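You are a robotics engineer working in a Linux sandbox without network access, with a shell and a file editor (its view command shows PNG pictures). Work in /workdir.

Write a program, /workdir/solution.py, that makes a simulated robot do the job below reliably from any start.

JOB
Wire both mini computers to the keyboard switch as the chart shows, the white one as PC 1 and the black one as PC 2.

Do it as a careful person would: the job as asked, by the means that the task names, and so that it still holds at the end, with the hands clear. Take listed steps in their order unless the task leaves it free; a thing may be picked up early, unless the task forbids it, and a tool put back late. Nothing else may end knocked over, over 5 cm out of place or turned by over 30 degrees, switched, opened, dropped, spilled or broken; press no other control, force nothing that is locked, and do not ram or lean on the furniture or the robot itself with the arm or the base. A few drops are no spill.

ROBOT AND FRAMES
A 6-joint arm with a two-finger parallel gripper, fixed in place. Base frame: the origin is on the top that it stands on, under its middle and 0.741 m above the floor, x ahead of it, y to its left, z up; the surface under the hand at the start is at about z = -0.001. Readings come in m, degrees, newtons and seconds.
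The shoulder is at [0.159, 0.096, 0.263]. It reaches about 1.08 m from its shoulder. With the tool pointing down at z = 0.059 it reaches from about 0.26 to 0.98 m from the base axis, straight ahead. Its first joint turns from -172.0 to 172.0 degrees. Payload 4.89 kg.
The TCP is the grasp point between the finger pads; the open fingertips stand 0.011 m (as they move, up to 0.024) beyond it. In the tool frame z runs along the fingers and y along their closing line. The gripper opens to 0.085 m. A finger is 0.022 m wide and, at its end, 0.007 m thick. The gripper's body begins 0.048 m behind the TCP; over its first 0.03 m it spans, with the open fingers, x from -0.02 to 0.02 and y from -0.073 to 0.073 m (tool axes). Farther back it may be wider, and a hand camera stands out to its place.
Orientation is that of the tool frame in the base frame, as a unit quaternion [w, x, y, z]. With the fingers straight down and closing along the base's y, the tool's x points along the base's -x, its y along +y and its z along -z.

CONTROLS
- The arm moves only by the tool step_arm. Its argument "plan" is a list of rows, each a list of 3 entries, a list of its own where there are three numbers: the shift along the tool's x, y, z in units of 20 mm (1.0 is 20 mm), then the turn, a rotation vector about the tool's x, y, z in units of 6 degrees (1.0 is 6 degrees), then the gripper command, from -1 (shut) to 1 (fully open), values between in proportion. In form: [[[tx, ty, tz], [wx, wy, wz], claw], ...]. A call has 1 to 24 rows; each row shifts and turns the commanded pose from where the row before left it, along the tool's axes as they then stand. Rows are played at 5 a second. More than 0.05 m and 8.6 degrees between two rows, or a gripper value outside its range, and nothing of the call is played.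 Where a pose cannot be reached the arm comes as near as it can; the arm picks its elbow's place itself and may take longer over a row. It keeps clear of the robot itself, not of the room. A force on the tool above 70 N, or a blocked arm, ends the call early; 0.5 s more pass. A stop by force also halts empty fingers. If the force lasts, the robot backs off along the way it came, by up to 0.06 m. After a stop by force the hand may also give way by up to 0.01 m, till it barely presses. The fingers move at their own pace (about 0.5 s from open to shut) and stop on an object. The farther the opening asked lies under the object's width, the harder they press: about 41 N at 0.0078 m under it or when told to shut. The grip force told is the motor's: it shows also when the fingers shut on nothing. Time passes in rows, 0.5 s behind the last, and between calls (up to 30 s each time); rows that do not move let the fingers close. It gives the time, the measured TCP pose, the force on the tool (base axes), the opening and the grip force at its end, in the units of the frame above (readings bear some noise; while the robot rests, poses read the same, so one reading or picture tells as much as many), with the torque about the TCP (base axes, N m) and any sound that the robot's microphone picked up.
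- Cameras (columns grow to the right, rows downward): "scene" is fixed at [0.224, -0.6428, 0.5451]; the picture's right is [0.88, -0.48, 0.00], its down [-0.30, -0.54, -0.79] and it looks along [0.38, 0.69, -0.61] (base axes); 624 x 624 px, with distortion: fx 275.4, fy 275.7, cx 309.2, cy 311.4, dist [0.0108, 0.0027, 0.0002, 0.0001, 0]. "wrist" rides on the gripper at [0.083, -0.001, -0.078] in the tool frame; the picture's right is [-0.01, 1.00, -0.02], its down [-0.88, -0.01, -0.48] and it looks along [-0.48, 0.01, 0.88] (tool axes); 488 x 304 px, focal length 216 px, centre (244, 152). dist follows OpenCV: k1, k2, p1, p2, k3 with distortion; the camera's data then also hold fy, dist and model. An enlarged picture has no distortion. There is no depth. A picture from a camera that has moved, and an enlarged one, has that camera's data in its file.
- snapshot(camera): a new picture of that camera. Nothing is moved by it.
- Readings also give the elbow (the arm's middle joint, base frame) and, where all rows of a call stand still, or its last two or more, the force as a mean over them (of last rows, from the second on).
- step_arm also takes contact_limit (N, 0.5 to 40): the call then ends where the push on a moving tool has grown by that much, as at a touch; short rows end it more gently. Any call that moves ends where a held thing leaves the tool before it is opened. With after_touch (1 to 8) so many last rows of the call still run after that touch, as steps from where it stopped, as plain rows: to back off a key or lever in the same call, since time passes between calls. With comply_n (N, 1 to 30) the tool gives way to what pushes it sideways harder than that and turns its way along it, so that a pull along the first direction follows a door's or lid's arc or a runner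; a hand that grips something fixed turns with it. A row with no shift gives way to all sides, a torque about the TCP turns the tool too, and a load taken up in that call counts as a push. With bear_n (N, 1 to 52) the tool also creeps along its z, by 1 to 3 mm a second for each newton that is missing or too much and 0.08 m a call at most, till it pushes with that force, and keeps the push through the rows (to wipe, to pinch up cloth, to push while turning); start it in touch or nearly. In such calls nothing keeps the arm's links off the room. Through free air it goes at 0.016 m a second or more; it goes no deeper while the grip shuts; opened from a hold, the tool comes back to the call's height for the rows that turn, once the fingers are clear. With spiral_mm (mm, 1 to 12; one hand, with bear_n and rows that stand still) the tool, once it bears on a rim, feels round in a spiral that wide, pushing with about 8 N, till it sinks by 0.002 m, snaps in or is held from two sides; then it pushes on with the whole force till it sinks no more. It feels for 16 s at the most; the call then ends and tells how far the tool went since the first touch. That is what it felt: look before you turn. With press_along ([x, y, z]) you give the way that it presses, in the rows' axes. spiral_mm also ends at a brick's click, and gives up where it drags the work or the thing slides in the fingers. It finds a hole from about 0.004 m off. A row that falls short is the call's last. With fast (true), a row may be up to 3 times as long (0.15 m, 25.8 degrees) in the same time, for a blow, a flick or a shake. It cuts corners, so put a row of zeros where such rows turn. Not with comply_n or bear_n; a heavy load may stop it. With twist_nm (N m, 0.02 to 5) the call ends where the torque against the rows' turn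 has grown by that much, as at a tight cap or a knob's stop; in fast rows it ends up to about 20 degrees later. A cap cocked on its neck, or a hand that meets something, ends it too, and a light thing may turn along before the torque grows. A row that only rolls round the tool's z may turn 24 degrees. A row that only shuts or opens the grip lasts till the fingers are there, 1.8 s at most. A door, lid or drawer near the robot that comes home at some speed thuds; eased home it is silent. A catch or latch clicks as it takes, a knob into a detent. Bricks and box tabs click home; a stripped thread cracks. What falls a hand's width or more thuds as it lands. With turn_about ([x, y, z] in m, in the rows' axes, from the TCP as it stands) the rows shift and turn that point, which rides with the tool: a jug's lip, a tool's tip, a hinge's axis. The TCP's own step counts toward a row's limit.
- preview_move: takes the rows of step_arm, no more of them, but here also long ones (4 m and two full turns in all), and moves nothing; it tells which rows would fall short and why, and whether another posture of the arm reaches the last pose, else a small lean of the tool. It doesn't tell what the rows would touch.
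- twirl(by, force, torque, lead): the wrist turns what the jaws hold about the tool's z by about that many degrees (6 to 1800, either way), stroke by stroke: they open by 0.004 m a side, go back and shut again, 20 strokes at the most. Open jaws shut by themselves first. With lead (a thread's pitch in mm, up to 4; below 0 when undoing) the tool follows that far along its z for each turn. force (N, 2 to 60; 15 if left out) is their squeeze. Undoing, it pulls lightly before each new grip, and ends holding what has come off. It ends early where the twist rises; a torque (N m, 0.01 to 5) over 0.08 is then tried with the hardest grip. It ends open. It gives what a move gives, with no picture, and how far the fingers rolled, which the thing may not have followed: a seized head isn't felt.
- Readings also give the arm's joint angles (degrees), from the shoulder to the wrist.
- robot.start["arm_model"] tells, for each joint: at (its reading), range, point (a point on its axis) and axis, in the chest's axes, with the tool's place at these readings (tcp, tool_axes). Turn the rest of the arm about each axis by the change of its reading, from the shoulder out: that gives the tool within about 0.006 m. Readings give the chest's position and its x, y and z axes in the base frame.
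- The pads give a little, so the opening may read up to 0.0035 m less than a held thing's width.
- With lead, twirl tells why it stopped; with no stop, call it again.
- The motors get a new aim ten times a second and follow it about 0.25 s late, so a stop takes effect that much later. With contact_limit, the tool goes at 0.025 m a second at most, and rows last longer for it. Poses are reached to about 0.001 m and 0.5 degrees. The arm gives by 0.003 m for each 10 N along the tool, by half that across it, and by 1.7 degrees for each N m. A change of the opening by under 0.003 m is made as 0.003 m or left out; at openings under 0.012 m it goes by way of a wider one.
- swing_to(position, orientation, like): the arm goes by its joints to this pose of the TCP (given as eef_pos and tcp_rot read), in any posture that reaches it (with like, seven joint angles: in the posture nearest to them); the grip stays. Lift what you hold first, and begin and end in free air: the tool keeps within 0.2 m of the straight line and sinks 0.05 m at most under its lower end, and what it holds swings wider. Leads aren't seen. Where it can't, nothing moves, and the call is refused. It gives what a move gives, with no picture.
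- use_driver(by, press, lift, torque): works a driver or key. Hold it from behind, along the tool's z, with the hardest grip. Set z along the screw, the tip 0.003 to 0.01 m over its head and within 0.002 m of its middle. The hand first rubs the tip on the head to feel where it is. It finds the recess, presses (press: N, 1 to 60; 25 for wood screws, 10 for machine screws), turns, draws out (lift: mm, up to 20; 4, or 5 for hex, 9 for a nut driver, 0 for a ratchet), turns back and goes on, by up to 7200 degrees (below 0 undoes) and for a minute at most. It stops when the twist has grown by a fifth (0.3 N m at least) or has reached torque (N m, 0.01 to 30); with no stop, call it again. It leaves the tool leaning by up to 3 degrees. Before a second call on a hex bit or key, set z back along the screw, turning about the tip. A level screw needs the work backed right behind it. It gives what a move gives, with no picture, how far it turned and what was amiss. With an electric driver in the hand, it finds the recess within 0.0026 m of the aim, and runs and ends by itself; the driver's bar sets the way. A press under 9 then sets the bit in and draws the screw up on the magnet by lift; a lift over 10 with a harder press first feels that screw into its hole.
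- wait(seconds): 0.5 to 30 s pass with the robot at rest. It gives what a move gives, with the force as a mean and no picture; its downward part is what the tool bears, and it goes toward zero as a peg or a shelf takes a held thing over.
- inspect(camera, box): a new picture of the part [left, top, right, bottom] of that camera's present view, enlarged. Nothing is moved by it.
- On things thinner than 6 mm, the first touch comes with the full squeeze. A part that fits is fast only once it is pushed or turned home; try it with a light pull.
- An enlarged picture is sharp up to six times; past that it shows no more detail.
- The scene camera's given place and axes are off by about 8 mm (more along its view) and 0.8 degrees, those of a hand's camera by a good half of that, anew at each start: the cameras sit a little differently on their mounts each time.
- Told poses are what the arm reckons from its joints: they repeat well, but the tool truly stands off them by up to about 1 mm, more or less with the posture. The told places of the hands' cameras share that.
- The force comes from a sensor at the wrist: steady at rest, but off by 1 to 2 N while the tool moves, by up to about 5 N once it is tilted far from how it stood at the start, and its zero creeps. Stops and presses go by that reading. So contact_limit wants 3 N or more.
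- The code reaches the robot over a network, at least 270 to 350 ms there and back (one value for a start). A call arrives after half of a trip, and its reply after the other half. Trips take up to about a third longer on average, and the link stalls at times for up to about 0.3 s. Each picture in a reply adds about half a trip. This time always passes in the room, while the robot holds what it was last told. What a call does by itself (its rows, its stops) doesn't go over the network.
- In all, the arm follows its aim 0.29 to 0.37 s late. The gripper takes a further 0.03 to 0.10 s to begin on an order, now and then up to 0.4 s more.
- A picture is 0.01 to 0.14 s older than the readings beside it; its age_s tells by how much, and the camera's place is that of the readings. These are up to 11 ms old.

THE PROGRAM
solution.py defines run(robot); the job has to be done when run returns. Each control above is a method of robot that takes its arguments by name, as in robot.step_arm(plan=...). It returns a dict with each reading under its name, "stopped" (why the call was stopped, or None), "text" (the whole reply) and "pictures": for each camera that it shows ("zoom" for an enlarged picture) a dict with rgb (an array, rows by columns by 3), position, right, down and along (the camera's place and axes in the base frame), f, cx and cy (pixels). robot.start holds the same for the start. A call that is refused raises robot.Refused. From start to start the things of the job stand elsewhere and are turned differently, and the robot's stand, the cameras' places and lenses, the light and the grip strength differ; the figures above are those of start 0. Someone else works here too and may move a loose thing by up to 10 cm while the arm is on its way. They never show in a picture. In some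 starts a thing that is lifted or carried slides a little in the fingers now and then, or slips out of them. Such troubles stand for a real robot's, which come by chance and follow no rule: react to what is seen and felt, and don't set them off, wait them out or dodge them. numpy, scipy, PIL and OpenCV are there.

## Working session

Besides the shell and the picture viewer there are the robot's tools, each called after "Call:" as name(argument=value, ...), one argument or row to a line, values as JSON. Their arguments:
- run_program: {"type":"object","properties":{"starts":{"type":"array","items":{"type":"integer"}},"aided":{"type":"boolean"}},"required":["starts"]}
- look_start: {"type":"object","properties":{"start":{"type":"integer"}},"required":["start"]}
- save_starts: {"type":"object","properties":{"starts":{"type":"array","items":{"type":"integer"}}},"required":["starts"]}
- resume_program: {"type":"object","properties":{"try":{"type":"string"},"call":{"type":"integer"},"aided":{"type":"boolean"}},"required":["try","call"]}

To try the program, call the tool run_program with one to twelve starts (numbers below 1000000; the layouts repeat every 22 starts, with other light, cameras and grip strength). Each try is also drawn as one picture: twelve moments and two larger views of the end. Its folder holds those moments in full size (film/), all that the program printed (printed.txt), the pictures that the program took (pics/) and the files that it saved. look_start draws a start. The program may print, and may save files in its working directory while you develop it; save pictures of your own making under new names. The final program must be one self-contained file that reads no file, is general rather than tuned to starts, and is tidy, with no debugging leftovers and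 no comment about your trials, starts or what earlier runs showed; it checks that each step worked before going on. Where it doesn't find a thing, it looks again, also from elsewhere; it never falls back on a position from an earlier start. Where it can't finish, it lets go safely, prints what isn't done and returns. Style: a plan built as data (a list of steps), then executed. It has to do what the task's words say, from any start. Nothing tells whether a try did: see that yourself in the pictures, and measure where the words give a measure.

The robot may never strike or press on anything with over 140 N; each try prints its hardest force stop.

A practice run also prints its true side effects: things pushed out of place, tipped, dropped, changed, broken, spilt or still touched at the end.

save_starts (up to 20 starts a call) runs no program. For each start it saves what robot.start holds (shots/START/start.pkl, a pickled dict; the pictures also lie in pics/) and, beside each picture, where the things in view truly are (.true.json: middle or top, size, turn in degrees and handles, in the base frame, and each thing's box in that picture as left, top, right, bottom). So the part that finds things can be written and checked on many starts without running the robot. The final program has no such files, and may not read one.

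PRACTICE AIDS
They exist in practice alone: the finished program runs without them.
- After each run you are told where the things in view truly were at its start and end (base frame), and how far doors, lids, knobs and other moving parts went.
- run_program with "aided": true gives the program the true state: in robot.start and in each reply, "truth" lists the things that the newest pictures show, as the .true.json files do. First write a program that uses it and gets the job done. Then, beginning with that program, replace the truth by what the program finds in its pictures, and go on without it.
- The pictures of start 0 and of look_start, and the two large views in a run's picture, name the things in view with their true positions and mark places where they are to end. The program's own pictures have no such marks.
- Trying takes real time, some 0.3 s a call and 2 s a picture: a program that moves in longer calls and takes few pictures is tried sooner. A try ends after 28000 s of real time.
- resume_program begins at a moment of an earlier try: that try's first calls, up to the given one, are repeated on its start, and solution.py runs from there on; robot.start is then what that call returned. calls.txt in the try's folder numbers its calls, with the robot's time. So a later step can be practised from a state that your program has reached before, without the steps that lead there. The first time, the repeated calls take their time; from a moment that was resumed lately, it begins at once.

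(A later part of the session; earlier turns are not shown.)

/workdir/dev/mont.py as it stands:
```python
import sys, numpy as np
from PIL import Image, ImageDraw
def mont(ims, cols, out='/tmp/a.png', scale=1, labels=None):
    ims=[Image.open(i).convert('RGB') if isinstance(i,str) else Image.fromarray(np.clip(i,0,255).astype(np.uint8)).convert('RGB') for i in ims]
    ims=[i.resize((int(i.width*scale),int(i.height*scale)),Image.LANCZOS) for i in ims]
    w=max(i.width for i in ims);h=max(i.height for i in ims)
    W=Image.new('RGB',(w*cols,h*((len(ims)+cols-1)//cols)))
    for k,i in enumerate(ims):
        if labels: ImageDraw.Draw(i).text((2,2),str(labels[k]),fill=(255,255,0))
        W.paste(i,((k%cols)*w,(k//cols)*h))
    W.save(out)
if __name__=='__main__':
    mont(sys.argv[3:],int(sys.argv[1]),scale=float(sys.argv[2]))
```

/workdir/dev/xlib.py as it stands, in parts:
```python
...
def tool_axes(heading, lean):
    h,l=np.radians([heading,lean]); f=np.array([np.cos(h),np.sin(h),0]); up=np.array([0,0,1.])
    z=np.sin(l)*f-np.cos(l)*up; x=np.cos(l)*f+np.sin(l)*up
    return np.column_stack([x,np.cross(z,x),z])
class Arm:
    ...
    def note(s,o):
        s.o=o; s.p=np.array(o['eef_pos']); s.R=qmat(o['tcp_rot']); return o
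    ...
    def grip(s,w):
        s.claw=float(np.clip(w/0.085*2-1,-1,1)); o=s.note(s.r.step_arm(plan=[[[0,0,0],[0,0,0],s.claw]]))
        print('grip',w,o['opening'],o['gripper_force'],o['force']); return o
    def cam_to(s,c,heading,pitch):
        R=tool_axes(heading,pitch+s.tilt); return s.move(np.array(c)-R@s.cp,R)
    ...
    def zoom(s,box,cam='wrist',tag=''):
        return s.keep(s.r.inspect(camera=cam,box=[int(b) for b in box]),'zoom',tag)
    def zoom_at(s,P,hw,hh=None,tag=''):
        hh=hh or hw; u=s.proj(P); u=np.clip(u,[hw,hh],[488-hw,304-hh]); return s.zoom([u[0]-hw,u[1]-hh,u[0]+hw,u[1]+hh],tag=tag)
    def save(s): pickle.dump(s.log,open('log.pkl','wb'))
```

```bash
cd /workdir; sed -e 's/ j \[.*//' -e 's/stopped in row.*got/STOP/' runs/004_start0/printed.txt | awk 'NR<=12 || (NR>=40 && NR<=72)' | cut -c1-170; cd dev; python3 -c "
import pickle
from mont import mont
L=pickle.load(open('../runs/004_start0/log.pkl','rb'))
print([(i,l['tag']) for i,l in enumerate(L)])
import numpy as np
g=lambda im:255*(im/255.)**0.6
mont([g(l['pic']['rgb']) for l in L if l['tag']=='g']+[g(L[i]['pic']['rgb']) for i in (7,10,14,18,21,28)],3)
"
```

```text
move [ 0.4712 -0.2058  0.3111] err [ 0.4 -0.3 -0.2] [ 0.2  -0.01 -0.12] None F [-0.3, 0.5, -0.1]
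move [ 0.4792 -0.1378  0.2137] err [-0.7  0.3  0.4] [-0.13 -0.11  0.22] None F [0.0, -0.2, 0.3]
   settle [ 0.   0.  -0.1]
move [ 0.4198 -0.1049  0.2137] err [0.2 0.4 0.2] [ 0.04 -0.32 -0.13] None F [0.7, 0.3, 0.0]
   settle [0.1 0.  0. ]
move [ 0.5373 -0.1029  0.2137] err [-0.2 -0.2 -0.5] [-0.26 -0.39 -0.06] None F [-0.6, 0.1, -0.3]
   settle [ 0.  -0.1  0. ]
move [ 0.5667 -0.1739  0.12  ] err [ 0.3 -0.8  0.6] [-0.18  0.07  0.02] None F [-0.4, 1.7, -1.2]
   settle [ 0.   0.2 -0.2]
move [ 0.3911 -0.1754  0.12  ] err [ 0.7  1.7 -1.2] [ 0.46 -0.11 -0.09] None F [1.5, 1.4, -0.5]
   settle [-0.1 -0.2  0. ]
move [ 0.4792 -0.1687  0.0934] err [-0.2  0.4  0.2] [ 0.11  0.14 -0.03] None F [-0.1, 0.7, -0.1]
move [ 0.45 -0.25  0.06] err [0.1 0.5 0.6] [-0.08  0.08  0.16] None F [-0.3, 0.2, 0.0]
move [ 0.45 -0.25  0.06] err [-0.1 -0.4 -0.6] [-0.08  0.08  0.16] None F [-0.8, 0.1, 0.2]
move [ 0.45 -0.25  0.06] err [-0.5 -0.2  0.2] [-0.08  0.08  0.16] None F [-0.6, 0.2, -0.1]
move [ 0.45 -0.25  0.06] err [0.1 0.5 0.4] [ 0.24 -0.4  -0.4 ] None F [-0.5, 0.1, -0.2]
[0.4501, -0.2496, 0.0604] [-0.001, 0.71, 0.705, 0.004]
[0.4501, -0.2496, 0.0604] [-0.001, 0.71, 0.705, 0.004]
grip 0.05 0.0499 0.2 [-0.3, 0.3, 0.4]
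move [ 0.45 -0.25  0.03] err [-0.4  0.6 -0.1] [-0.16  0.    0.08] None F [-0.3, -0.4, 0.6]
move [ 0.45  -0.25   0.012] err [0.3 0.  7.8] [-0.08  0.08  0.08] STOP F [-0.2, -0.1, 1.3]
time: 102.6
eef_pos: [0.4503, -0.25, 0.0198]
tcp_rot: [0.0, 0.707, 0.708, -0.001]
force: [-0.2, -0.1, 1.3]
moment: [0.0, -0.02, -0.01]
opening: 0.0499
gripper_force: 0.2
joint angles: [-49.4, 30.0, 0.0, 130.5, 160.4, 90.1, 40.5]
elbow: [0.2029, -0.157, 0.6311]
joints allow a turn about the tool's z of: [130.0, -210.0]
chest position: [0.0, -0.0, 0.263]
chest axes: [[1.0, 0.0, 0.0], [0.0, 1.0, 0.0]
  rest [0.4503, -0.25, 0.0198] [-0.7, 0.1, 1.0]
move [ 0.45 -0.25  0.06] err [-0.8  0.7  0.1] [0.08 0.24 0.08] None F [-0.3, 0.3, -0.1]
grip 0.032 0.032 0.0 [-0.2, 0.2, -0.1]
move [ 0.45 -0.25  0.03] err [0.3 0.  0.5] [0.   0.16 0.08] None F [-0.2, 0.1, 0.4]
move [ 0.45  -0.25   0.012] err [ 0.4  0.  10.4] [0.   0.16 0.08] STOP F [0.3, -0.1, 0.6]

  rest [0.4504, -0.25, 0.0224] [0.0, 0.1, 0.9]
move [ 0.45 -0.25  0.06] err [-0.3 -0.9 -0.4] [ 0.24 -0.24  0.16] None F [0.1, 0.0, -0.1]
grip 0.02 0.02 0.2 [-0.3, -0.1, -0.1]
move [ 0.45 -0.25  0.03] err [-0.3  0.3  0.4] [ 0.    0.16 -0.4 ] None F [-0.2, -0.3, 0.3]
move [ 0.45  -0.25   0.012] err [-0.5  0.1 10.9] [ 0.   0.  -0.4] STOP F [-0.6, -0.2, 1.2]

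[(0, 'k'), (1, 'k'), (2, 'k'), (3, 'k'), (4, 'k'), (5, 'k'), (6, 'k'), (7, 'kz'), (8, 'kz'), (9, 'b'), (10, 'b'), (11, 'b'), (12, 'b'), (13, 'w'), (14, 'w'), (15, 'w'), (16, 'w'), (17, 'pr'), (18, 'pr'), (19, 'pr'), (20, 'pb'), (21, 'pb'), (22, 'pb'), (23, 'f'), (24, 'fz'), (25, 'f'), (26, 'fz'), (27, 'f'), (28, 'fz'), (29, 'g'), (30, 'f'), (31, 'fz'), (32, 'f'), (33, 'fz'), (34, 'g'), (35, 'g')]
```

View /tmp/a.png

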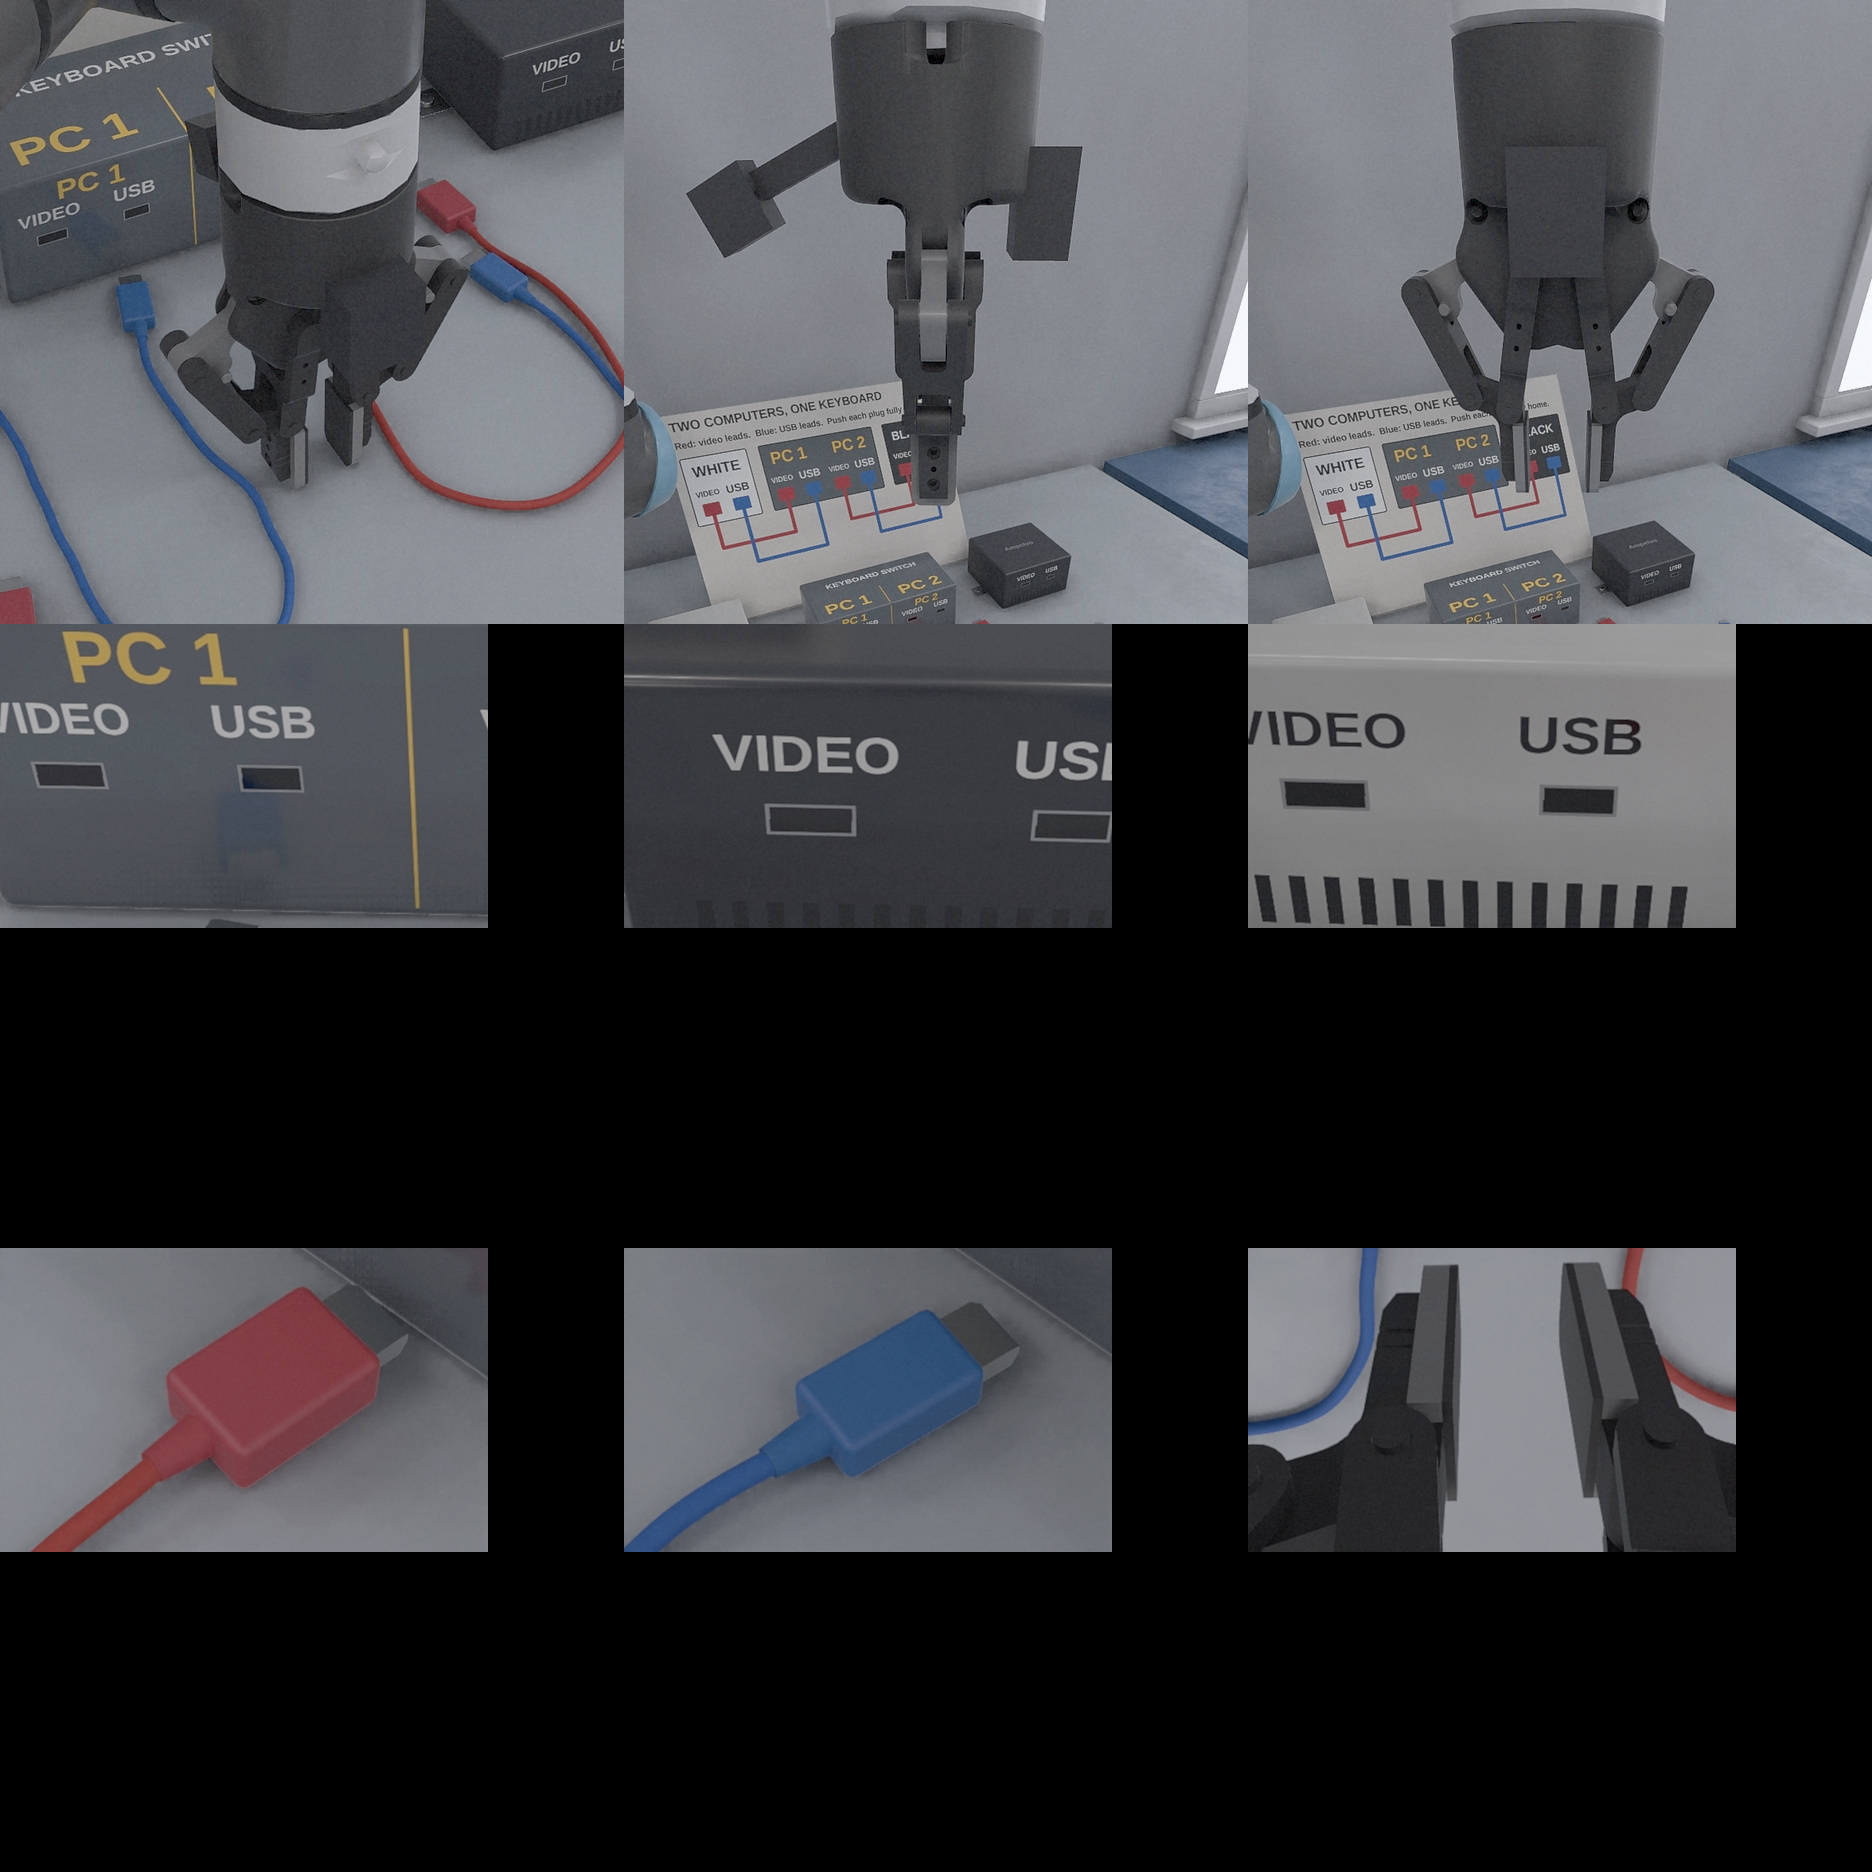

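```bash
cd /workdir/dev && cat > geo.py <<'EOF'
import pickle, numpy as np, cv2
from scipy.spatial.transform import Rotation as Rot
from scipy.optimize import least_squares
from scipy import ndimage as ndi
from mont import mont
class V:
    fix=np.zeros(6)
    def __init__(s,p):
        s.rgb=p['rgb'].astype(np.float32); s.c0=np.array(p['position']); R=np.column_stack([p['right'],p['down'],p['along']]); s.R0=Rot.from_matrix(R).as_matrix(); s.f=p['f']; s.pp=np.array([p['cx'],p['cy']])-0.5
    @property
    def c(s): return s.c0+s.R0@V.fix[:3]
    @property
    def R(s): return s.R0@Rot.from_rotvec(V.fix[3:]).as_matrix()
    def proj(s,P):
        q=(np.array(P)-s.c)@s.R; return s.pp+s.f*q[...,:2]/q[...,2:]
    def rect(s,o,ex,ey,w,h,res,im=None):
        xs=(np.arange(int(round(w/res))+1)*res-w/2); ys=(np.arange(int(round(h/res))+1)*res-h/2)
        P=np.array(o)+xs[None,:,None]*np.array(ex)+ys[:,None,None]*np.array(ey)
        uv=s.proj(P).astype(np.float32)
        return cv2.remap(s.rgb if im is None else im,uv[...,0],uv[...,1],cv2.INTER_CUBIC),P
EOF
cat > t2.py <<'EOF'
from geo import *
L=pickle.load(open('../runs/004_start0/log.pkl','rb'))
vs=[V(l['pic']) for l in L]
yaw=np.radians(-3); zt=0.06; o=np.array([0.478,-0.07,zt])
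for it in range(3):
    ex=np.array([np.cos(yaw),np.sin(yaw),0]); ey=np.array([np.sin(yaw),-np.cos(yaw),0])
    obs=[];ims=[]
    for i in range(7):
        im,P=vs[i].rect(o,ex,ey,0.2,0.06,0.0002); ims.append(im)
        m=im[...,0]-im[...,2]; m=m-np.median(m); lab,n=ndi.label(m>0.45*np.percentile(m,99))
        ar=ndi.sum(np.ones_like(m),lab,range(1,n+1)); cs=[]
        for k in np.where(ar*0.04>12)[0]:
            c=P[lab==k+1].mean(0)
            if abs((c-o)@ey)<0.012: cs.append((c,ar[k]*0.04))
        cs.sort(key=lambda c:c[0]@ex)
        if it==2: print(i,[round(c[1]) for c in cs])
        if len(cs)==7: obs+=[(i,k,vs[i].proj(c[0])) for k,c in enumerate(cs)]; X=np.array([c[0] for c in cs])
    def res(x):
        V.fix=x[:6]; X=x[6:].reshape(-1,3)
        return np.concatenate([(vs[i].proj(X[k])-u)/vs[i].f*np.linalg.norm(X[k]-vs[i].c)*1000 for i,k,u in obs])
    r=least_squares(res,np.r_[V.fix,X.ravel()],x_scale=1e-3); res(r.x); X=r.x[6:].reshape(-1,3)
    print(len(obs),np.round(r.x[:3]*1000,2),np.round(np.degrees(r.x[3:6]),3),'rms mm',r.fun.std(), np.round(np.sqrt(np.diag(np.linalg.inv(r.jac.T@r.jac)))[:6]*r.fun.std()*1000,2))
    o=X[3].copy(); o[2]=X[:,2].mean(); d=X[4]+X[5]-X[0]-X[1]; yaw=np.arctan2(d[1],d[0])
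print(o,np.degrees(yaw)); print(np.round(np.c_[(X-o)@ex,-(X-o)@ey,X[:,2]]*1000,2))
print(np.round(r.fun.reshape(-1,7,2).mean(1),2))
pickle.dump((V.fix,o,yaw),open('cal0.pkl','wb'))
top,_=vs[0].rect(o-ey*0.015,ex,ey,0.22,0.11,0.00025)
fr=[vs[i].rect(np.r_[(o+ey*0.02)[:2],0.03],ex,[0,0,-1],0.22,0.08,0.00025)[0] for i in (3,4,6)]
mont([255*(np.clip(i,0,255)/255)**0.6 for i in [top]+fr],2)
EOF
python3 t2.py
```

```text
42 [-4.53  2.52  3.43] [ 0.134 -0.242  2.684] rms mm 0.564981609870998 [ 0.91  1.11  2.99  3.43  3.29 14.79]
49 [-4.34  2.37 -1.55] [-0.123  0.212  0.344] rms mm 0.14458798867695086 [0.19 0.18 0.54 0.75 0.81 1.44]
0 [177, 166, 124, 54, 176, 167, 152]
1 [183, 174, 126, 52, 180, 170, 155]
2 [178, 171, 126, 53, 180, 172, 158]
3 [199, 184, 131, 50, 180, 169, 154]
4 [174, 166, 125, 54, 187, 175, 156]
5 [179, 167, 124, 47, 173, 164, 149]
6 [192, 182, 131, 47, 200, 180, 185]
49 [-4.36  2.35 -1.43] [-0.123  0.214  0.329] rms mm 0.1407709281079613 [0.18 0.18 0.53 0.73 0.79 1.41]
[ 0.46488284 -0.07743983  0.07353937] -3.3698504219256376
[[-73.81   1.32  73.88]
 [-54.61  -0.51  73.8 ]
 [-28.27  -1.58  73.66]
 [  0.     0.    73.26]
 [ 28.4    1.33  73.48]
 [ 47.65  -0.47  73.35]
 [ 74.01  -0.9   73.33]]
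[[-0.12 -0.05]
 [-0.07  0.  ]
 [ 0.03  0.07]
 [ 0.06 -0.11]
 [ 0.17 -0.06]
 [-0.05  0.07]
 [-0.03  0.07]]
```

View /tmp/a.png

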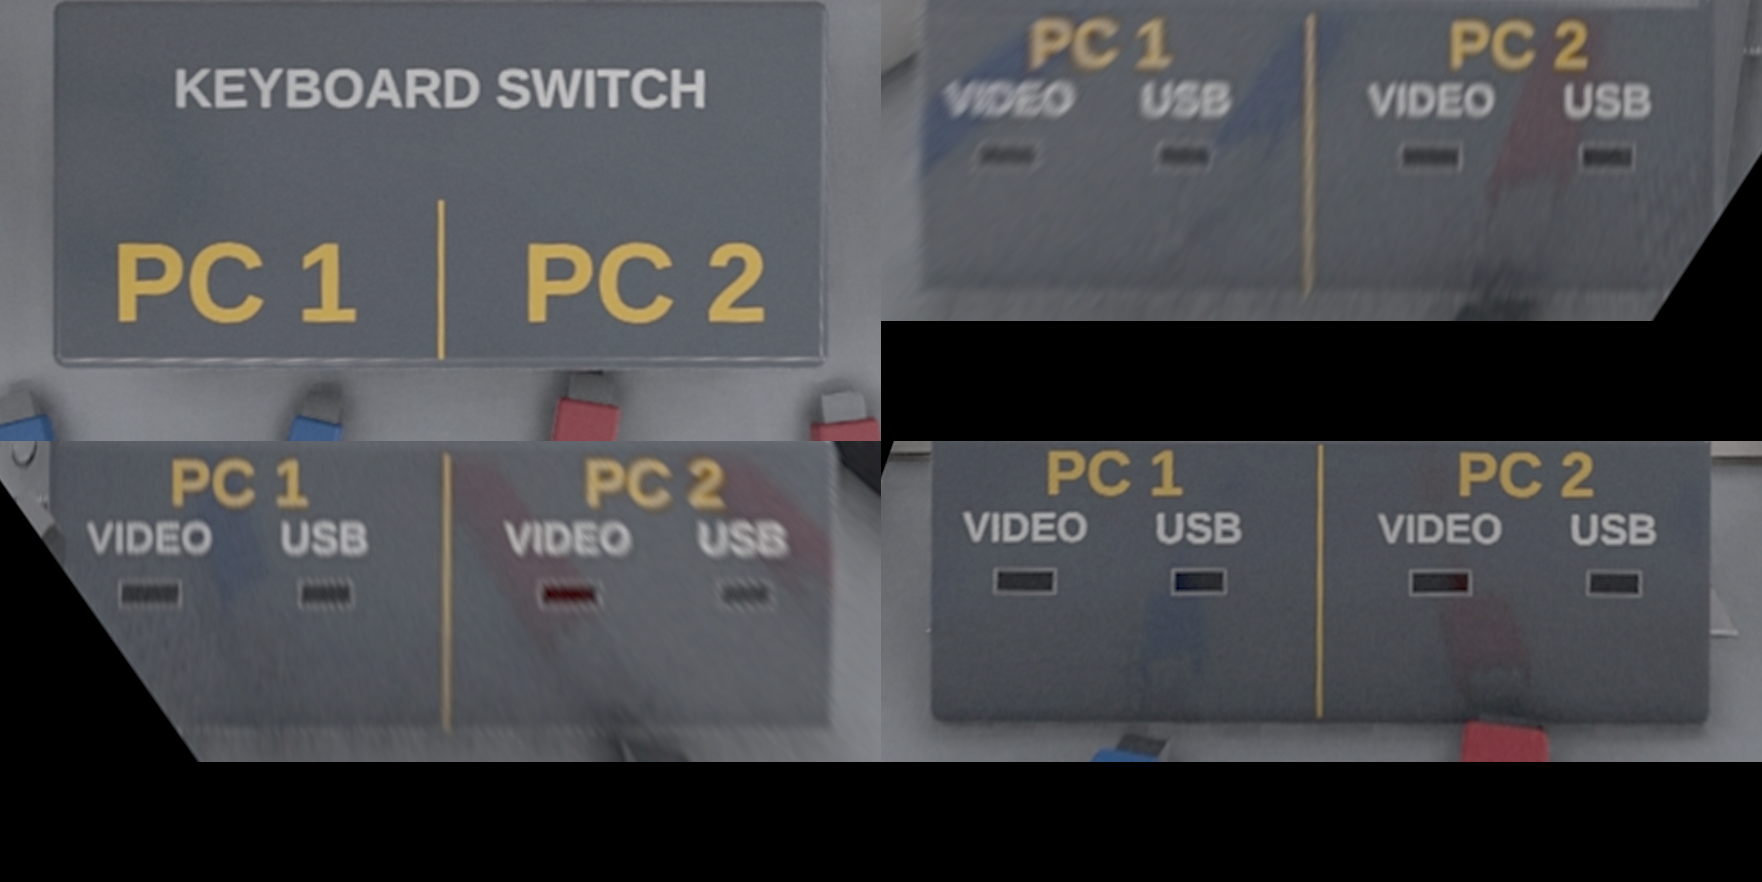

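```bash
cd /workdir/dev && cat > t3.py <<'EOF'
from geo import *
L=pickle.load(open('../runs/004_start0/log.pkl','rb'))
vs=[V(l['pic']) for l in L]
V.fix,o,yaw=pickle.load(open('cal0.pkl','rb'))
ex=np.array([np.cos(yaw),np.sin(yaw),0]); ey=np.array([np.sin(yaw),-np.cos(yaw),0])
def ray(v,u): d=v.R@np.r_[(np.array(u)-v.pp)/v.f,1]; return d
def hit(v,u,z): d=ray(v,u); return v.c+d*(z-v.c[2])/d[2]
K=[np.r_[(o+ey*0.0215+ex*u)[:2],0.0355] for u in (-0.074,-0.030,0.030,0.074)]
X=np.array(K+[hit(vs[10],(187,196),0.0355),hit(vs[10],(447,202),0.0355),hit(vs[14],(77,170),0.0355),hit(vs[14],(330,177),0.0355)])
views=[[3,4,5,6,7,8]]*4+[[9,10,11,12]]*2+[[13,14,15,16]]*2
from scipy.special import erf
def box(x,y,w,h,s): return (erf((x+w/2)/s)-erf((x-w/2)/s))*(erf((y+h/2)/s)-erf((y-h/2)/s))/4
tobs=[];T=None
for i in range(7):
    im,P=vs[i].rect(o,ex,ey,0.2,0.06,0.0002)
    m=im[...,0]-im[...,2]; m=m-np.median(m); lab,n=ndi.label(m>0.45*np.percentile(m,99))
    ar=ndi.sum(np.ones_like(m),lab,range(1,n+1)); cs=[P[lab==k+1].mean(0) for k in np.where(ar*0.04>12)[0]]
    cs=sorted([c for c in cs if abs((c-o)@ey)<0.012],key=lambda c:c@ex); tobs+=[(i,8+k,vs[i].proj(c)) for k,c in enumerate(cs)]; T=np.array(cs)
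X=np.r_[X,T]
for it in range(3):
    obs=list(tobs)
    for k in range(8):
        d=X[k|1]-X[k&~1] if k>3 else X[3]-X[0]; d[2]=0; d/=np.linalg.norm(d)
        for i in views[k]:
            u=vs[i].proj(X[k])
            if not(30<u[0]<450 and 20<u[1]<290): continue
            im,P=vs[i].rect(X[k],d,[0,0,-1],0.020,0.011,0.0001); g=im@[0.3,0.59,0.11]
            x=(P-X[k])@d*1000;y=(P-X[k])[...,2]*1000
            def f(p):
                A=np.c_[np.ones(x.size),x.ravel(),box(x-p[0],y-p[1],p[2],p[3],p[4]).ravel(),box(x-p[0],y-p[1],p[2]+2*p[5],p[3]+2*p[5],p[4]).ravel()]
                return np.r_[A@np.linalg.lstsq(A,g.ravel(),rcond=None)[0]-g.ravel(),(p[5]-0.6)*100]
            r=least_squares(f,[0,0,14.3 if k%2==0 else 12.3,5,0.4,0.6])
            obs.append((i,k,vs[i].proj(X[k]+(r.x[0]*d+[0,0,r.x[1]])/1000)))
            if it==2 and i in(7,8,10,14): print(k,i,np.round(r.x,2))
    def res(x):
        V.fix=x[:6]; X=x[6:].reshape(-1,3)
        return np.concatenate([(vs[i].proj(X[k])-u)/vs[i].f*np.linalg.norm(X[k]-vs[i].c)*1000 for i,k,u in obs])
    r=least_squares(res,np.r_[V.fix,X.ravel()],x_scale=1e-3,loss='soft_l1',f_scale=0.2); res(r.x); X=r.x[6:].reshape(-1,3)
    print(len(obs),np.round(r.x[:3]*1000,2),np.round(np.degrees(r.x[3:6]),3),'rms mm',r.fun.std(), np.round(np.sqrt(np.diag(np.linalg.inv(r.jac.T@r.jac)))[:6]*r.fun.std()*1000,2))
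d=X[3]-X[0]; yaw=np.arctan2(d[1],d[0]); ex=np.array([np.cos(yaw),np.sin(yaw),0]); ey=np.array([np.sin(yaw),-np.cos(yaw),0]); o=X[:4].mean(0)
print(np.round(X[:8],4).tolist(),np.degrees(yaw),[(np.degrees(np.arctan2(*(X[k+1]-X[k])[1::-1])),np.linalg.norm(X[k+1]-X[k])) for k in (4,6)])
print(np.round(np.c_[(X-o)@ex,-(X-o)@ey,X[:,2]]*1000,2))
pickle.dump((V.fix,X),open('cal0b.pkl','wb'))
ims=[]
for k,i,j in ((4,9,12),(6,13,16)):
    d=X[k+1]-X[k]; d[2]=0; d/=np.linalg.norm(d); c=(X[k]+X[k+1])/2
    ims.append(vs[i].rect(c,d,[0,0,-1],0.12,0.08,0.0002)[0])
def grid(im,step):
    im=255*(np.clip(im,0,255)/255)**0.6; im[::step]=im[::step]*0.5+[0,100,0]; im[:,::step]=im[:,::step]*0.5+[0,100,0]; return im
ims.append(vs[8].rect((X[2]+X[3])/2,ex,[0,0,-1],0.12,0.08,0.0002)[0])
ims=[grid(i,50) for i in ims]
for i,c,a in ((17,[0.505,-0.127,0.0085],78),(20,[0.418,-0.127,0.007],74)):
    a=np.radians(a); ims.append(grid(vs[i].rect(c,[np.cos(a),np.sin(a),0],[np.sin(a),-np.cos(a),0],0.06,0.04,0.0001)[0],50))
L3=pickle.load(open('../runs/003_start0/log.pkl','rb'))
ims.append(grid(V(L3[1]['pic']).rect(np.r_[o[:2],0.073],ex,ey,0.6,0.4,0.001)[0],50))
mont(ims,3)
EOF
python3 t3.py
```

```text
85 [-4.54  2.27 -1.07] [-0.121  0.258  0.328] rms mm 0.12310887923877993 [0.16 0.15 0.4  0.62 0.73 1.15]
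85 [-4.54  2.27 -1.07] [-0.122  0.257  0.329] rms mm 0.12342895949225408 [0.16 0.15 0.41 0.62 0.73 1.15]
0 7 [ 0.04  0.06 14.14  5.2   0.2   0.62]
1 7 [ 0.02  0.02 12.33  5.22  0.2   0.62]
2 8 [ 0.03  0.06 14.14  5.2   0.2   0.62]
3 8 [-0.04  0.08 12.34  5.23  0.2   0.61]
4 10 [-5.00e-02 -1.00e-02  1.42e+01  5.22e+00  1.80e-01  6.50e-01]
5 10 [-9.000e-02 -1.000e-02  1.232e+01  5.300e+00  2.100e-01  6.200e-01]
6 14 [-0.08 -0.04 14.11  5.19  0.17  0.7 ]
7 14 [-0.1  -0.03 12.3   5.21  0.17  0.69]
85 [-4.54  2.27 -1.07] [-0.122  0.257  0.329] rms mm 0.12342853964101347 [0.16 0.15 0.41 0.62 0.73 1.15]
[[0.3908, -0.0955, 0.0365], [0.4337, -0.098, 0.0364], [0.4932, -0.1015, 0.0361], [0.5361, -0.104, 0.0359], [0.6758, -0.1114, 0.0361], [0.7205, -0.114, 0.0359], [0.2065, -0.0845, 0.0362], [0.2512, -0.087, 0.036]] -3.320448313396129 [(np.float64(-3.3466044137785147), np.float64(0.044771060053276676)), (np.float64(-3.1918763304709), np.float64(0.044791584018299864))]
[[-7.2740e+01  1.0000e-02  3.6530e+01]
 [-2.9830e+01 -2.0000e-02  3.6390e+01]
 [ 2.9800e+01  0.0000e+00  3.6090e+01]
 [ 7.2770e+01  1.0000e-02  3.5870e+01]
 [ 2.1262e+02  6.9000e-01  3.6100e+01]
 [ 2.5739e+02  6.7000e-01  3.5900e+01]
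 [-2.5741e+02  3.8000e-01  3.6210e+01]
 [-2.1262e+02  4.8000e-01  3.6010e+01]
 [-7.3540e+01  2.3780e+01  7.3850e+01]
 [-5.4370e+01  2.1940e+01  7.3770e+01]
 [-2.8080e+01  2.0840e+01  7.3640e+01]
 [ 1.8000e-01  2.2420e+01  7.3180e+01]
 [ 2.8510e+01  2.3680e+01  7.3470e+01]
 [ 4.7750e+01  2.1840e+01  7.3360e+01]
 [ 7.4070e+01  2.1400e+01  7.3330e+01]]
```

View /tmp/a.png

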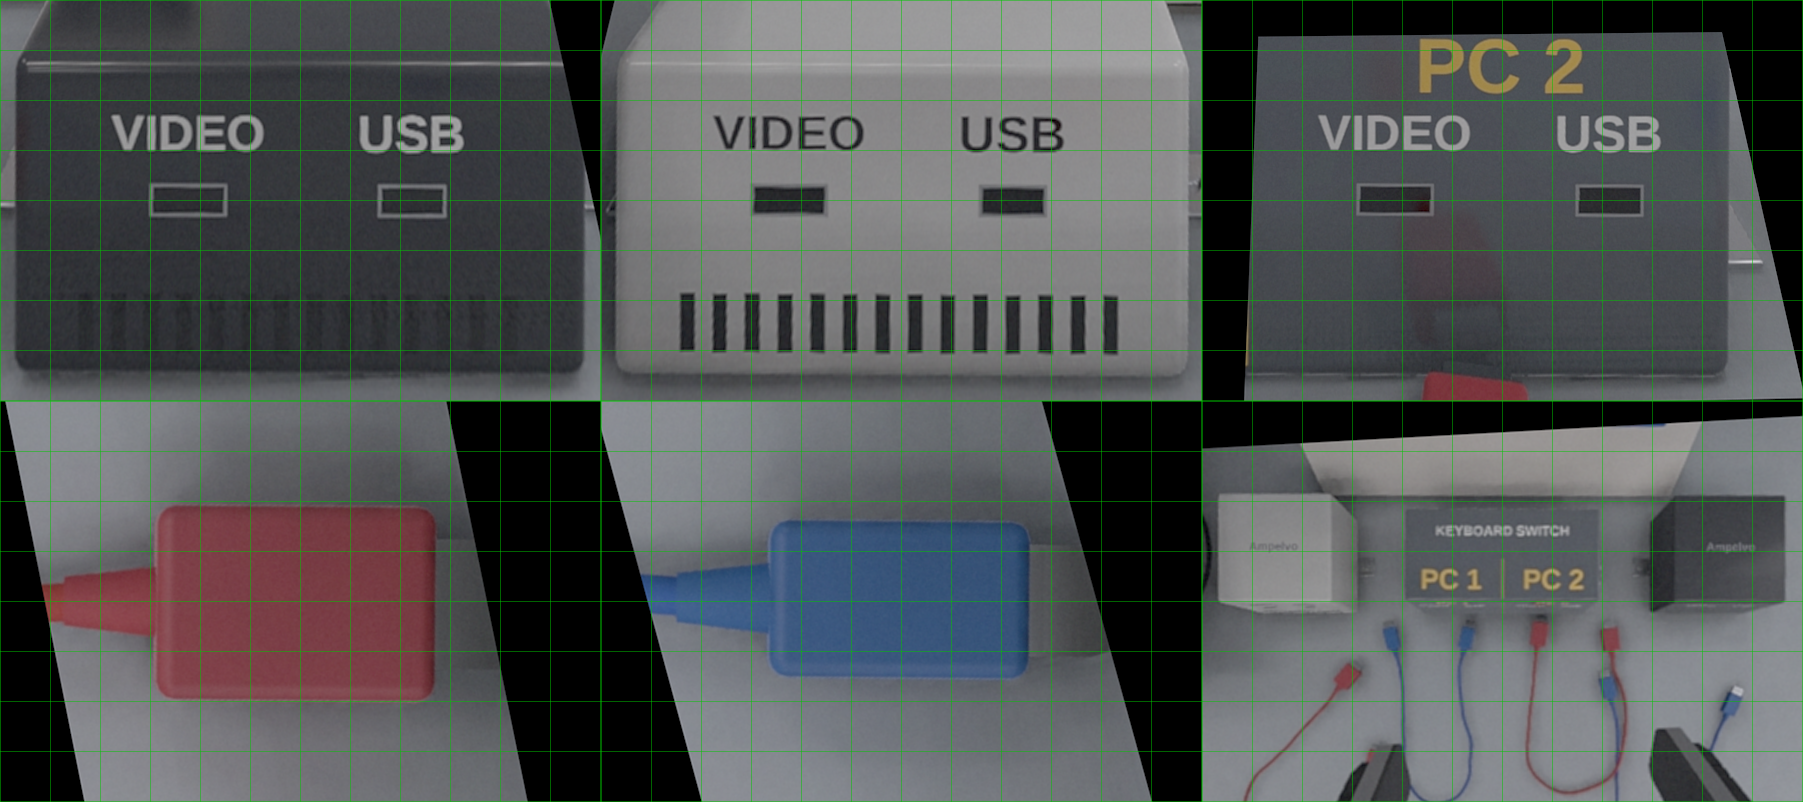

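```bash
cd /workdir/dev && cat >> t3.py <<'EOF'
S=pickle.load(open('../shots/0/start.pkl','rb')); m=S['arm_model']
def axes(j):
    R=np.eye(3);t=np.zeros(3);out=[]
    for k in (0,1,3,4,5,6):
        p=np.array(m['point'][k]);a=np.array(m['axis'][k]); out.append((R@p+t+[0,0,0.263],R@a))
        Q=Rot.from_rotvec(a*np.radians(j[k]-m['at'][k])).as_matrix(); t=t+R@(p-Q@p); R=R@Q
    return out
AX=[axes(l['j']) for l in L]; C0=[(v.c0.copy(),v.R0.copy()) for v in vs]
for mode in ('none','rot','joint','f','rot+f','joint+f'):
    def res(x):
        V.fix=x[:6]; e=x[6:13]; X=x[13:].reshape(-1,3)
        for i in range(17):
            c,R=C0[i]; w=np.zeros(3); dc=np.zeros(3)
            if 'rot' in mode: w=e[:3]; dc=np.cross(w,c-L[i]['p'])
            if 'joint' in mode:
                for (p,a),d in zip(AX[i],e): w=w+a*d; dc=dc+np.cross(a*d,c-p)
            vs[i].c0=c+dc; vs[i].R0=Rot.from_rotvec(w).as_matrix()@R; vs[i].f=L[i]['pic']['f']*(1+(e[6] if 'f' in mode else 0))
        return np.concatenate([(vs[i].proj(X[k])-u)/vs[i].f*np.linalg.norm(X[k]-vs[i].c)*1000*(1 if k<8 else 0.4) for i,k,u in obs]+[e/0.01*0.05])
    r=least_squares(res,np.r_[V.fix,np.zeros(7),X.ravel()],x_scale=1e-3); Y=r.x[13:].reshape(-1,3)
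    print(mode,np.round(r.x[:3]*1000,2),np.round(np.degrees(r.x[3:12]),2),round(r.x[12],4),'rms',r.fun.std().round(3),np.round(Y[:8,2]*1000,2),np.round(Y[0],4))
EOF
python3 t3.py | tail -6
```

```text
none [-4.76  2.17 -0.79] [-0.12  0.34  0.29 -0.    0.   -0.    0.   -0.    0.  ] 0.0 rms 0.065 [36.47 36.37 36.14 35.97 36.12 35.95 36.25 36.08] [ 0.391  -0.0955  0.0365]
rot [-4.87  1.81 -0.09] [-0.19  0.35  0.04  0.14  0.02 -0.13  0.   -0.    0.  ] -0.0 rms 0.056 [36.43 36.45 36.37 36.29 36.27 36.19 36.35 36.3 ] [ 0.3913 -0.0953  0.0364]
joint [-5.8   1.77 -0.82] [-0.26  0.64 -0.24  0.1   0.12 -0.13 -0.2   0.    0.35] 0.0 rms 0.053 [36.44 36.45 36.34 36.25 36.02 35.86 36.36 36.3 ] [ 0.3911 -0.0951  0.0364]
f [-4.69  2.35 -1.71] [-0.05  0.32  0.29 -0.    0.   -0.    0.    0.   -0.  ] 0.0069 rms 0.064 [36.42 36.34 36.1  35.91 36.11 35.94 36.23 36.06] [ 0.3912 -0.0954  0.0364]
rot+f [-4.84  1.98 -1.64] [-0.08  0.34  0.03  0.23  0.03 -0.11 -0.   -0.    0.  ] 0.0152 rms 0.049 [36.4  36.48 36.4  36.27 36.35 36.26 36.45 36.39] [ 0.3919 -0.0949  0.0364]
joint+f [-5.87  1.94 -2.01] [-0.18  0.66 -0.29  0.19  0.12 -0.14 -0.22  0.02  0.38] 0.0096 rms 0.05 [36.45 36.5  36.41 36.31 36.16 36.01 36.42 36.38] [ 0.3915 -0.0945  0.0365]
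```

```bash
cd /workdir/dev && cat > xlib2.py <<'EOF'
class Arm2(Arm):
    def __init__(s,robot):
        super().__init__(robot); s.c=s.p.copy(); s.C=s.R.copy()
    def rows(s,p,R,step=0.04,turn=8):
        rv=Rot.from_matrix(s.C.T@R).as_rotvec(); d=np.array(p)-s.c
        n=int(max(1,np.ceil(np.linalg.norm(d)/step),np.ceil(np.degrees(np.linalg.norm(rv))/turn)))
        out=[];Rc=s.C
        for i in range(n):
            out.append([(Rc.T@d/n/0.02).tolist(),(np.degrees(rv)/n/6).tolist(),s.claw]); Rc=Rc@Rot.from_rotvec(rv/n).as_matrix()
        s.c=np.array(p,float); s.C=R
        return out
    def move(s,p,R=None,step=0.04,turn=8,quiet=False,**kw):
        R=s.C if R is None else R
        rows=s.rows(p,R,step,turn)
        for i in range(0,len(rows),24):
            o=s.note(s.r.step_arm(plan=rows[i:i+24],**kw))
            if o['stopped']: s.c=s.p.copy(); break
        if not quiet: print('mv',np.round(np.array(p)*1000,1),'e',np.round((s.p-p)*1000,1),np.round(np.degrees(Rot.from_matrix(R.T@s.R).as_rotvec()),2),(o['stopped'] or '')[:20],'F',o['force'],o['moment'],o['opening'],{k:v for k,v in o.items() if 'sound' in k or 'heard' in k})
        return o
    def scene_at(s,P,hw,tag):
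        sc=s.r.start['pictures']['scene']; q=np.array([sc['right'],sc['down'],sc['along']])@(np.array(P)-sc['position']); u=q[:2]/q[2]*sc['f']+[sc['cx'],sc['cy']]
        return s.zoom([u[0]-hw,u[1]-hw,u[0]+hw,u[1]+hw],'scene',tag)
def near(o,P):
    t=[t for t in o['truth'] if 'plug' in t['name']]
    if t: t=min(t,key=lambda t:np.linalg.norm(np.array(t['centre'])-P)); print('   truth',{k:v for k,v in t.items() if k not in('box','size')},np.round(P,4))
EOF
cat > e3.py <<'EOF'
def run(robot):
    a=Arm2(robot); up=np.array([0,0,1.])
    R=tool_axes(90,0); P=np.array([0.5,-0.2,0.1])
    a.move(P,R)
    for k in range(1,13): a.move(P+[0.0002*k,0,0])
    for k in range(1,9): a.move(P,tool_axes(90+0.15*k,0))
    for k in range(4): a.move(P+[0,0.02,0],R,quiet=True); a.move(P)
    print('=====')
    for (x,y,yaw),S,lean,L in (((0.59,-0.138,4),[0.6758,-0.1114,0.0362],0,0.028),((0.505,-0.127,-12),[0.4932,-0.1015,0.0363],30,0.028),((0.418,-0.127,-16),[0.4337,-0.098,0.0364],15,0.026)):
        S=np.array(S); R=tool_axes(90+yaw,lean); l=np.radians(lean)
        B=np.array([x,y,0.0046 if L>0.027 else 0.0037]); f=tool_axes(90+yaw,0)[:,0]
        tip=np.r_[B[:2],-0.001+0.0012+0.011*np.sin(l)]+f*(0.008*np.sin(l)-0.001)
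        G=tip-R[:,2]*0.024; hold=R.T@(B-G); Rh=R.T@tool_axes(90+yaw,0)
        a.claw=0.032/0.085*2-1
        a.move(G+up*0.07,R,quiet=True); a.move(G,R,step=0.015)
        hold=a.R.T@(B-a.p); hold[1]=0
        near(a.zoom_at(B,60,37,'pre'),B)
        a.grip(0); a.zoom_at(B,60,37,'grip')
        a.move(G+up*0.035-f*0.02,step=0.01)
        near(a.zoom_at(a.p+a.R@hold,60,37,'lift'),a.p+a.R@hold)
        R=tool_axes(86.68,lean); n=tool_axes(86.68,0)[:,0]
        at=lambda gap:S-n*(gap+L/2)-R@hold
        a.move(at(0.03),R); near(a.zoom_at(a.p+a.R@hold,60,37,'front'),a.p+a.R@hold)
        for g in (12,10,9,8,7,6,5,4,3,2,1,0,-1,-2,-3,-4,-5,-6,-7):
            o=a.move(at(g/1000))
            if -np.dot(o['force'],n)>40: break
        print(o['text'][:50], list(o))
        near(a.scene_at(S,40,'in'),a.p+a.R@hold)
        a.move(at(0)); a.grip(0.032); a.move(at(0.0)+up*0.03-n*0.01,quiet=True); a.cam_to(S-n*0.01+up*0.16,86.68,0)
        near(a.zoom_at(S-n*0.01,41,25,'done'),S-n*L/2)
    a.save()
EOF
cat xlib.py xlib2.py e3.py > ../solution.py
```

```text
(no output)
```

Call:
run_program(
  starts=[0],
  aided=true,
)

```text
start 0: the program ran to its end; ended at 158 s after 131 calls; force stops 0; side effects: none; picture: runs/005_start0/film.png
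truly, at the start (base frame, m): red video lead middle [0.207, -0.296, 0.001]; red video plug middle [0.273, -0.165, 0.005], turned -43.0 degrees; red video plug middle [0.301, -0.269, 0.005], turned -14.0 degrees; blue usb lead middle [0.373, -0.242, 0.001]; blue usb plug middle [0.328, -0.122, 0.004], turned 10.0 degrees; blue usb plug middle [0.418, -0.127, 0.004], turned -16.0 degrees; red video lead middle [0.542, -0.248, 0.003]; red video plug middle [0.505, -0.127, 0.005], turned -12.0 degrees; red video plug middle [0.59, -0.138, 0.005], turned 4.0 degrees; blue usb lead middle [0.638, -0.323, 0.001]; blue usb plug middle [0.584, -0.196, 0.004], turned 12.0 degrees; blue usb plug middle [0.731, -0.224, 0.004], turned -26.0 degrees; wiring chart middle [0.471, 0.137, 0.13], turned -3.0 degrees
truly, at the end (base frame, m): red video lead middle [0.207, -0.296, 0.001]; red video plug middle [0.273, -0.165, 0.005], turned -43.0 degrees; red video plug middle [0.301, -0.269, 0.005], turned -14.0 degrees; blue usb lead middle [0.388, -0.233, 0.01]; blue usb plug middle [0.328, -0.122, 0.004], turned 8.0 degrees; blue usb plug middle [0.433, -0.111, 0.037], turned -3.0 degrees; red video lead middle [0.582, -0.23, 0.019]; red video plug middle [0.493, -0.115, 0.037], turned -3.0 degrees; red video plug middle [0.675, -0.125, 0.036], turned -3.0 degrees; blue usb lead middle [0.638, -0.323, 0.001]; blue usb plug middle [0.584, -0.196, 0.004], turned 11.0 degrees; blue usb plug middle [0.731, -0.224, 0.004], turned -26.0 degrees; wiring chart middle [0.471, 0.137, 0.13], turned -3.0 degrees
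432.3 -122.2   59.5] e [-0.1 -0.5  0.2] [-0.21 -0.2  -0.08]  F [0.1, -4.0, -0.4] [0.02, -0.07, -0.04] 0.016 {}
mv [ 432.4 -121.2   59.5] e [ 0.  -0.9  0.5] [-0.13 -0.28 -0.07]  F [-1.3, -6.3, -0.8] [-0.08, -0.06, -0.01] 0.016 {}
mv [ 432.4 -120.2   59.5] e [ 0.1 -1.4  0.6] [-0.06 -0.37 -0.06]  F [-1.2, -7.2, -1.2] [-0.1, -0.04, 0.0] 0.016 {}
mv [ 432.5 -119.2   59.5] e [ 0.1 -1.9  0.5] [-0.06 -0.53 -0.06]  F [-1.7, -8.3, -1.7] [-0.12, -0.06, -0.02] 0.016 {}
mv [ 432.5 -118.2   59.5] e [ 0.2 -2.4  0.6] [ 0.02 -0.61 -0.05]  F [-3.0, -9.7, -1.8] [-0.18, -0.04, 0.01] 0.016 {}
mv [ 432.6 -117.2   59.5] e [ 0.2 -3.1  0.6] [-0.16 -0.78  0.01]  F [-1.5, -11.3, -2.4] [-0.26, -0.08, -0.03] 0.016 {}
mv [ 432.6 -116.2   59.5] e [ 0.3 -2.5  0.5] [-0.08 -0.7   0.02]  F [-2.0, -9.7, -2.5] [-0.24, -0.1, -0.02] 0.016 {}
mv [ 432.7 -115.2   59.5] e [ 0.2 -3.   0.7] [-0.16 -0.78  0.01]  F [-1.7, -11.8, -2.8] [-0.24, -0.05, -0.01] 0.016 {}
mv [ 432.8 -114.2   59.5] e [ 0.2 -2.4  0.5] [-0.05 -0.7  -0.14]  F [-2.7, -9.5, -2.4] [-0.25, -0.07, -0.01] 0.016 {'heard': 'snap'}
mv [ 432.8 -113.2   59.5] e [ 0.2 -2.9  0.5] [-0.16 -0.78  0.01]  F [-1.8, -11.4, -3.1] [-0.26, -0.05, -0.01] 0.016 {}
mv [ 432.9 -112.2   59.5] e [ 0.2 -3.4  0.6] [-0.08 -0.86  0.02]  F [-3.5, -13.1, -2.5] [-0.26, -0.05, -0.05] 0.016 {}
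mv [ 432.9 -111.2   59.5] e [ 0.1 -4.3  0.6] [-0.18 -1.11  0.08]  F [-3.1, -17.9, -3.9] [-0.32, -0.05, -0.06] 0.016 {}
mv [ 433.  -110.2   59.5] e [ 0.1 -5.3  0.7] [-0.09 -1.18  0.02]  F [-5.4, -20.4, -1.4] [-0.3, -0.04, -0.04] 0.016 {}
mv [ 433.  -109.2   59.5] e [ 0.1 -6.3  0.7] [-0.09 -1.18  0.02]  F [-5.3, -20.2, -1.4] [-0.3, -0.04, -0.04] 0.016 {}
time: 151.9
eef_pos: [0.4331, -0.1155, 0.0602]
tcp ['stopped', 'text', 'time', 'eef_pos', 'tcp_rot', 'force', 'moment', 'opening', 'gripper_force', 'joint angles', 'elbow', "joints allow a turn about the tool's z of", 'chest position', 'chest axes', 'truth', 'pictures']
   truth {'name': 'blue usb plug', 'centre': [0.433, -0.111, 0.037], 'yaw': -3.0, 'tilt': 89, 'foot_top_z': [0.032, 0.042]} [ 0.4334 -0.1107  0.037 ]
mv [ 432.6 -116.2   59.5] e [0.4 0.4 0.2] [-0.29 -0.12 -0.09]  F [1.0, -3.3, 0.6] [0.01, -0.05, -0.04] 0.016 {}
grip 0.032 0.0317 0.1 [-0.5, -0.8, 0.4]
mv [ 432.2 -143.8   87.5] e [-0.1  1.   0.1] [-0.37 -0.04 -0.15]  F [-0.6, 0.3, 0.1] [-0.02, -0.06, -0.04] 0.0317 {}
   truth {'name': 'blue usb plug', 'centre': [0.433, -0.111, 0.037], 'yaw': -3.0, 'tilt': 90, 'foot_top_z': [0.032, 0.041]} [ 0.4329 -0.111   0.0364]
```

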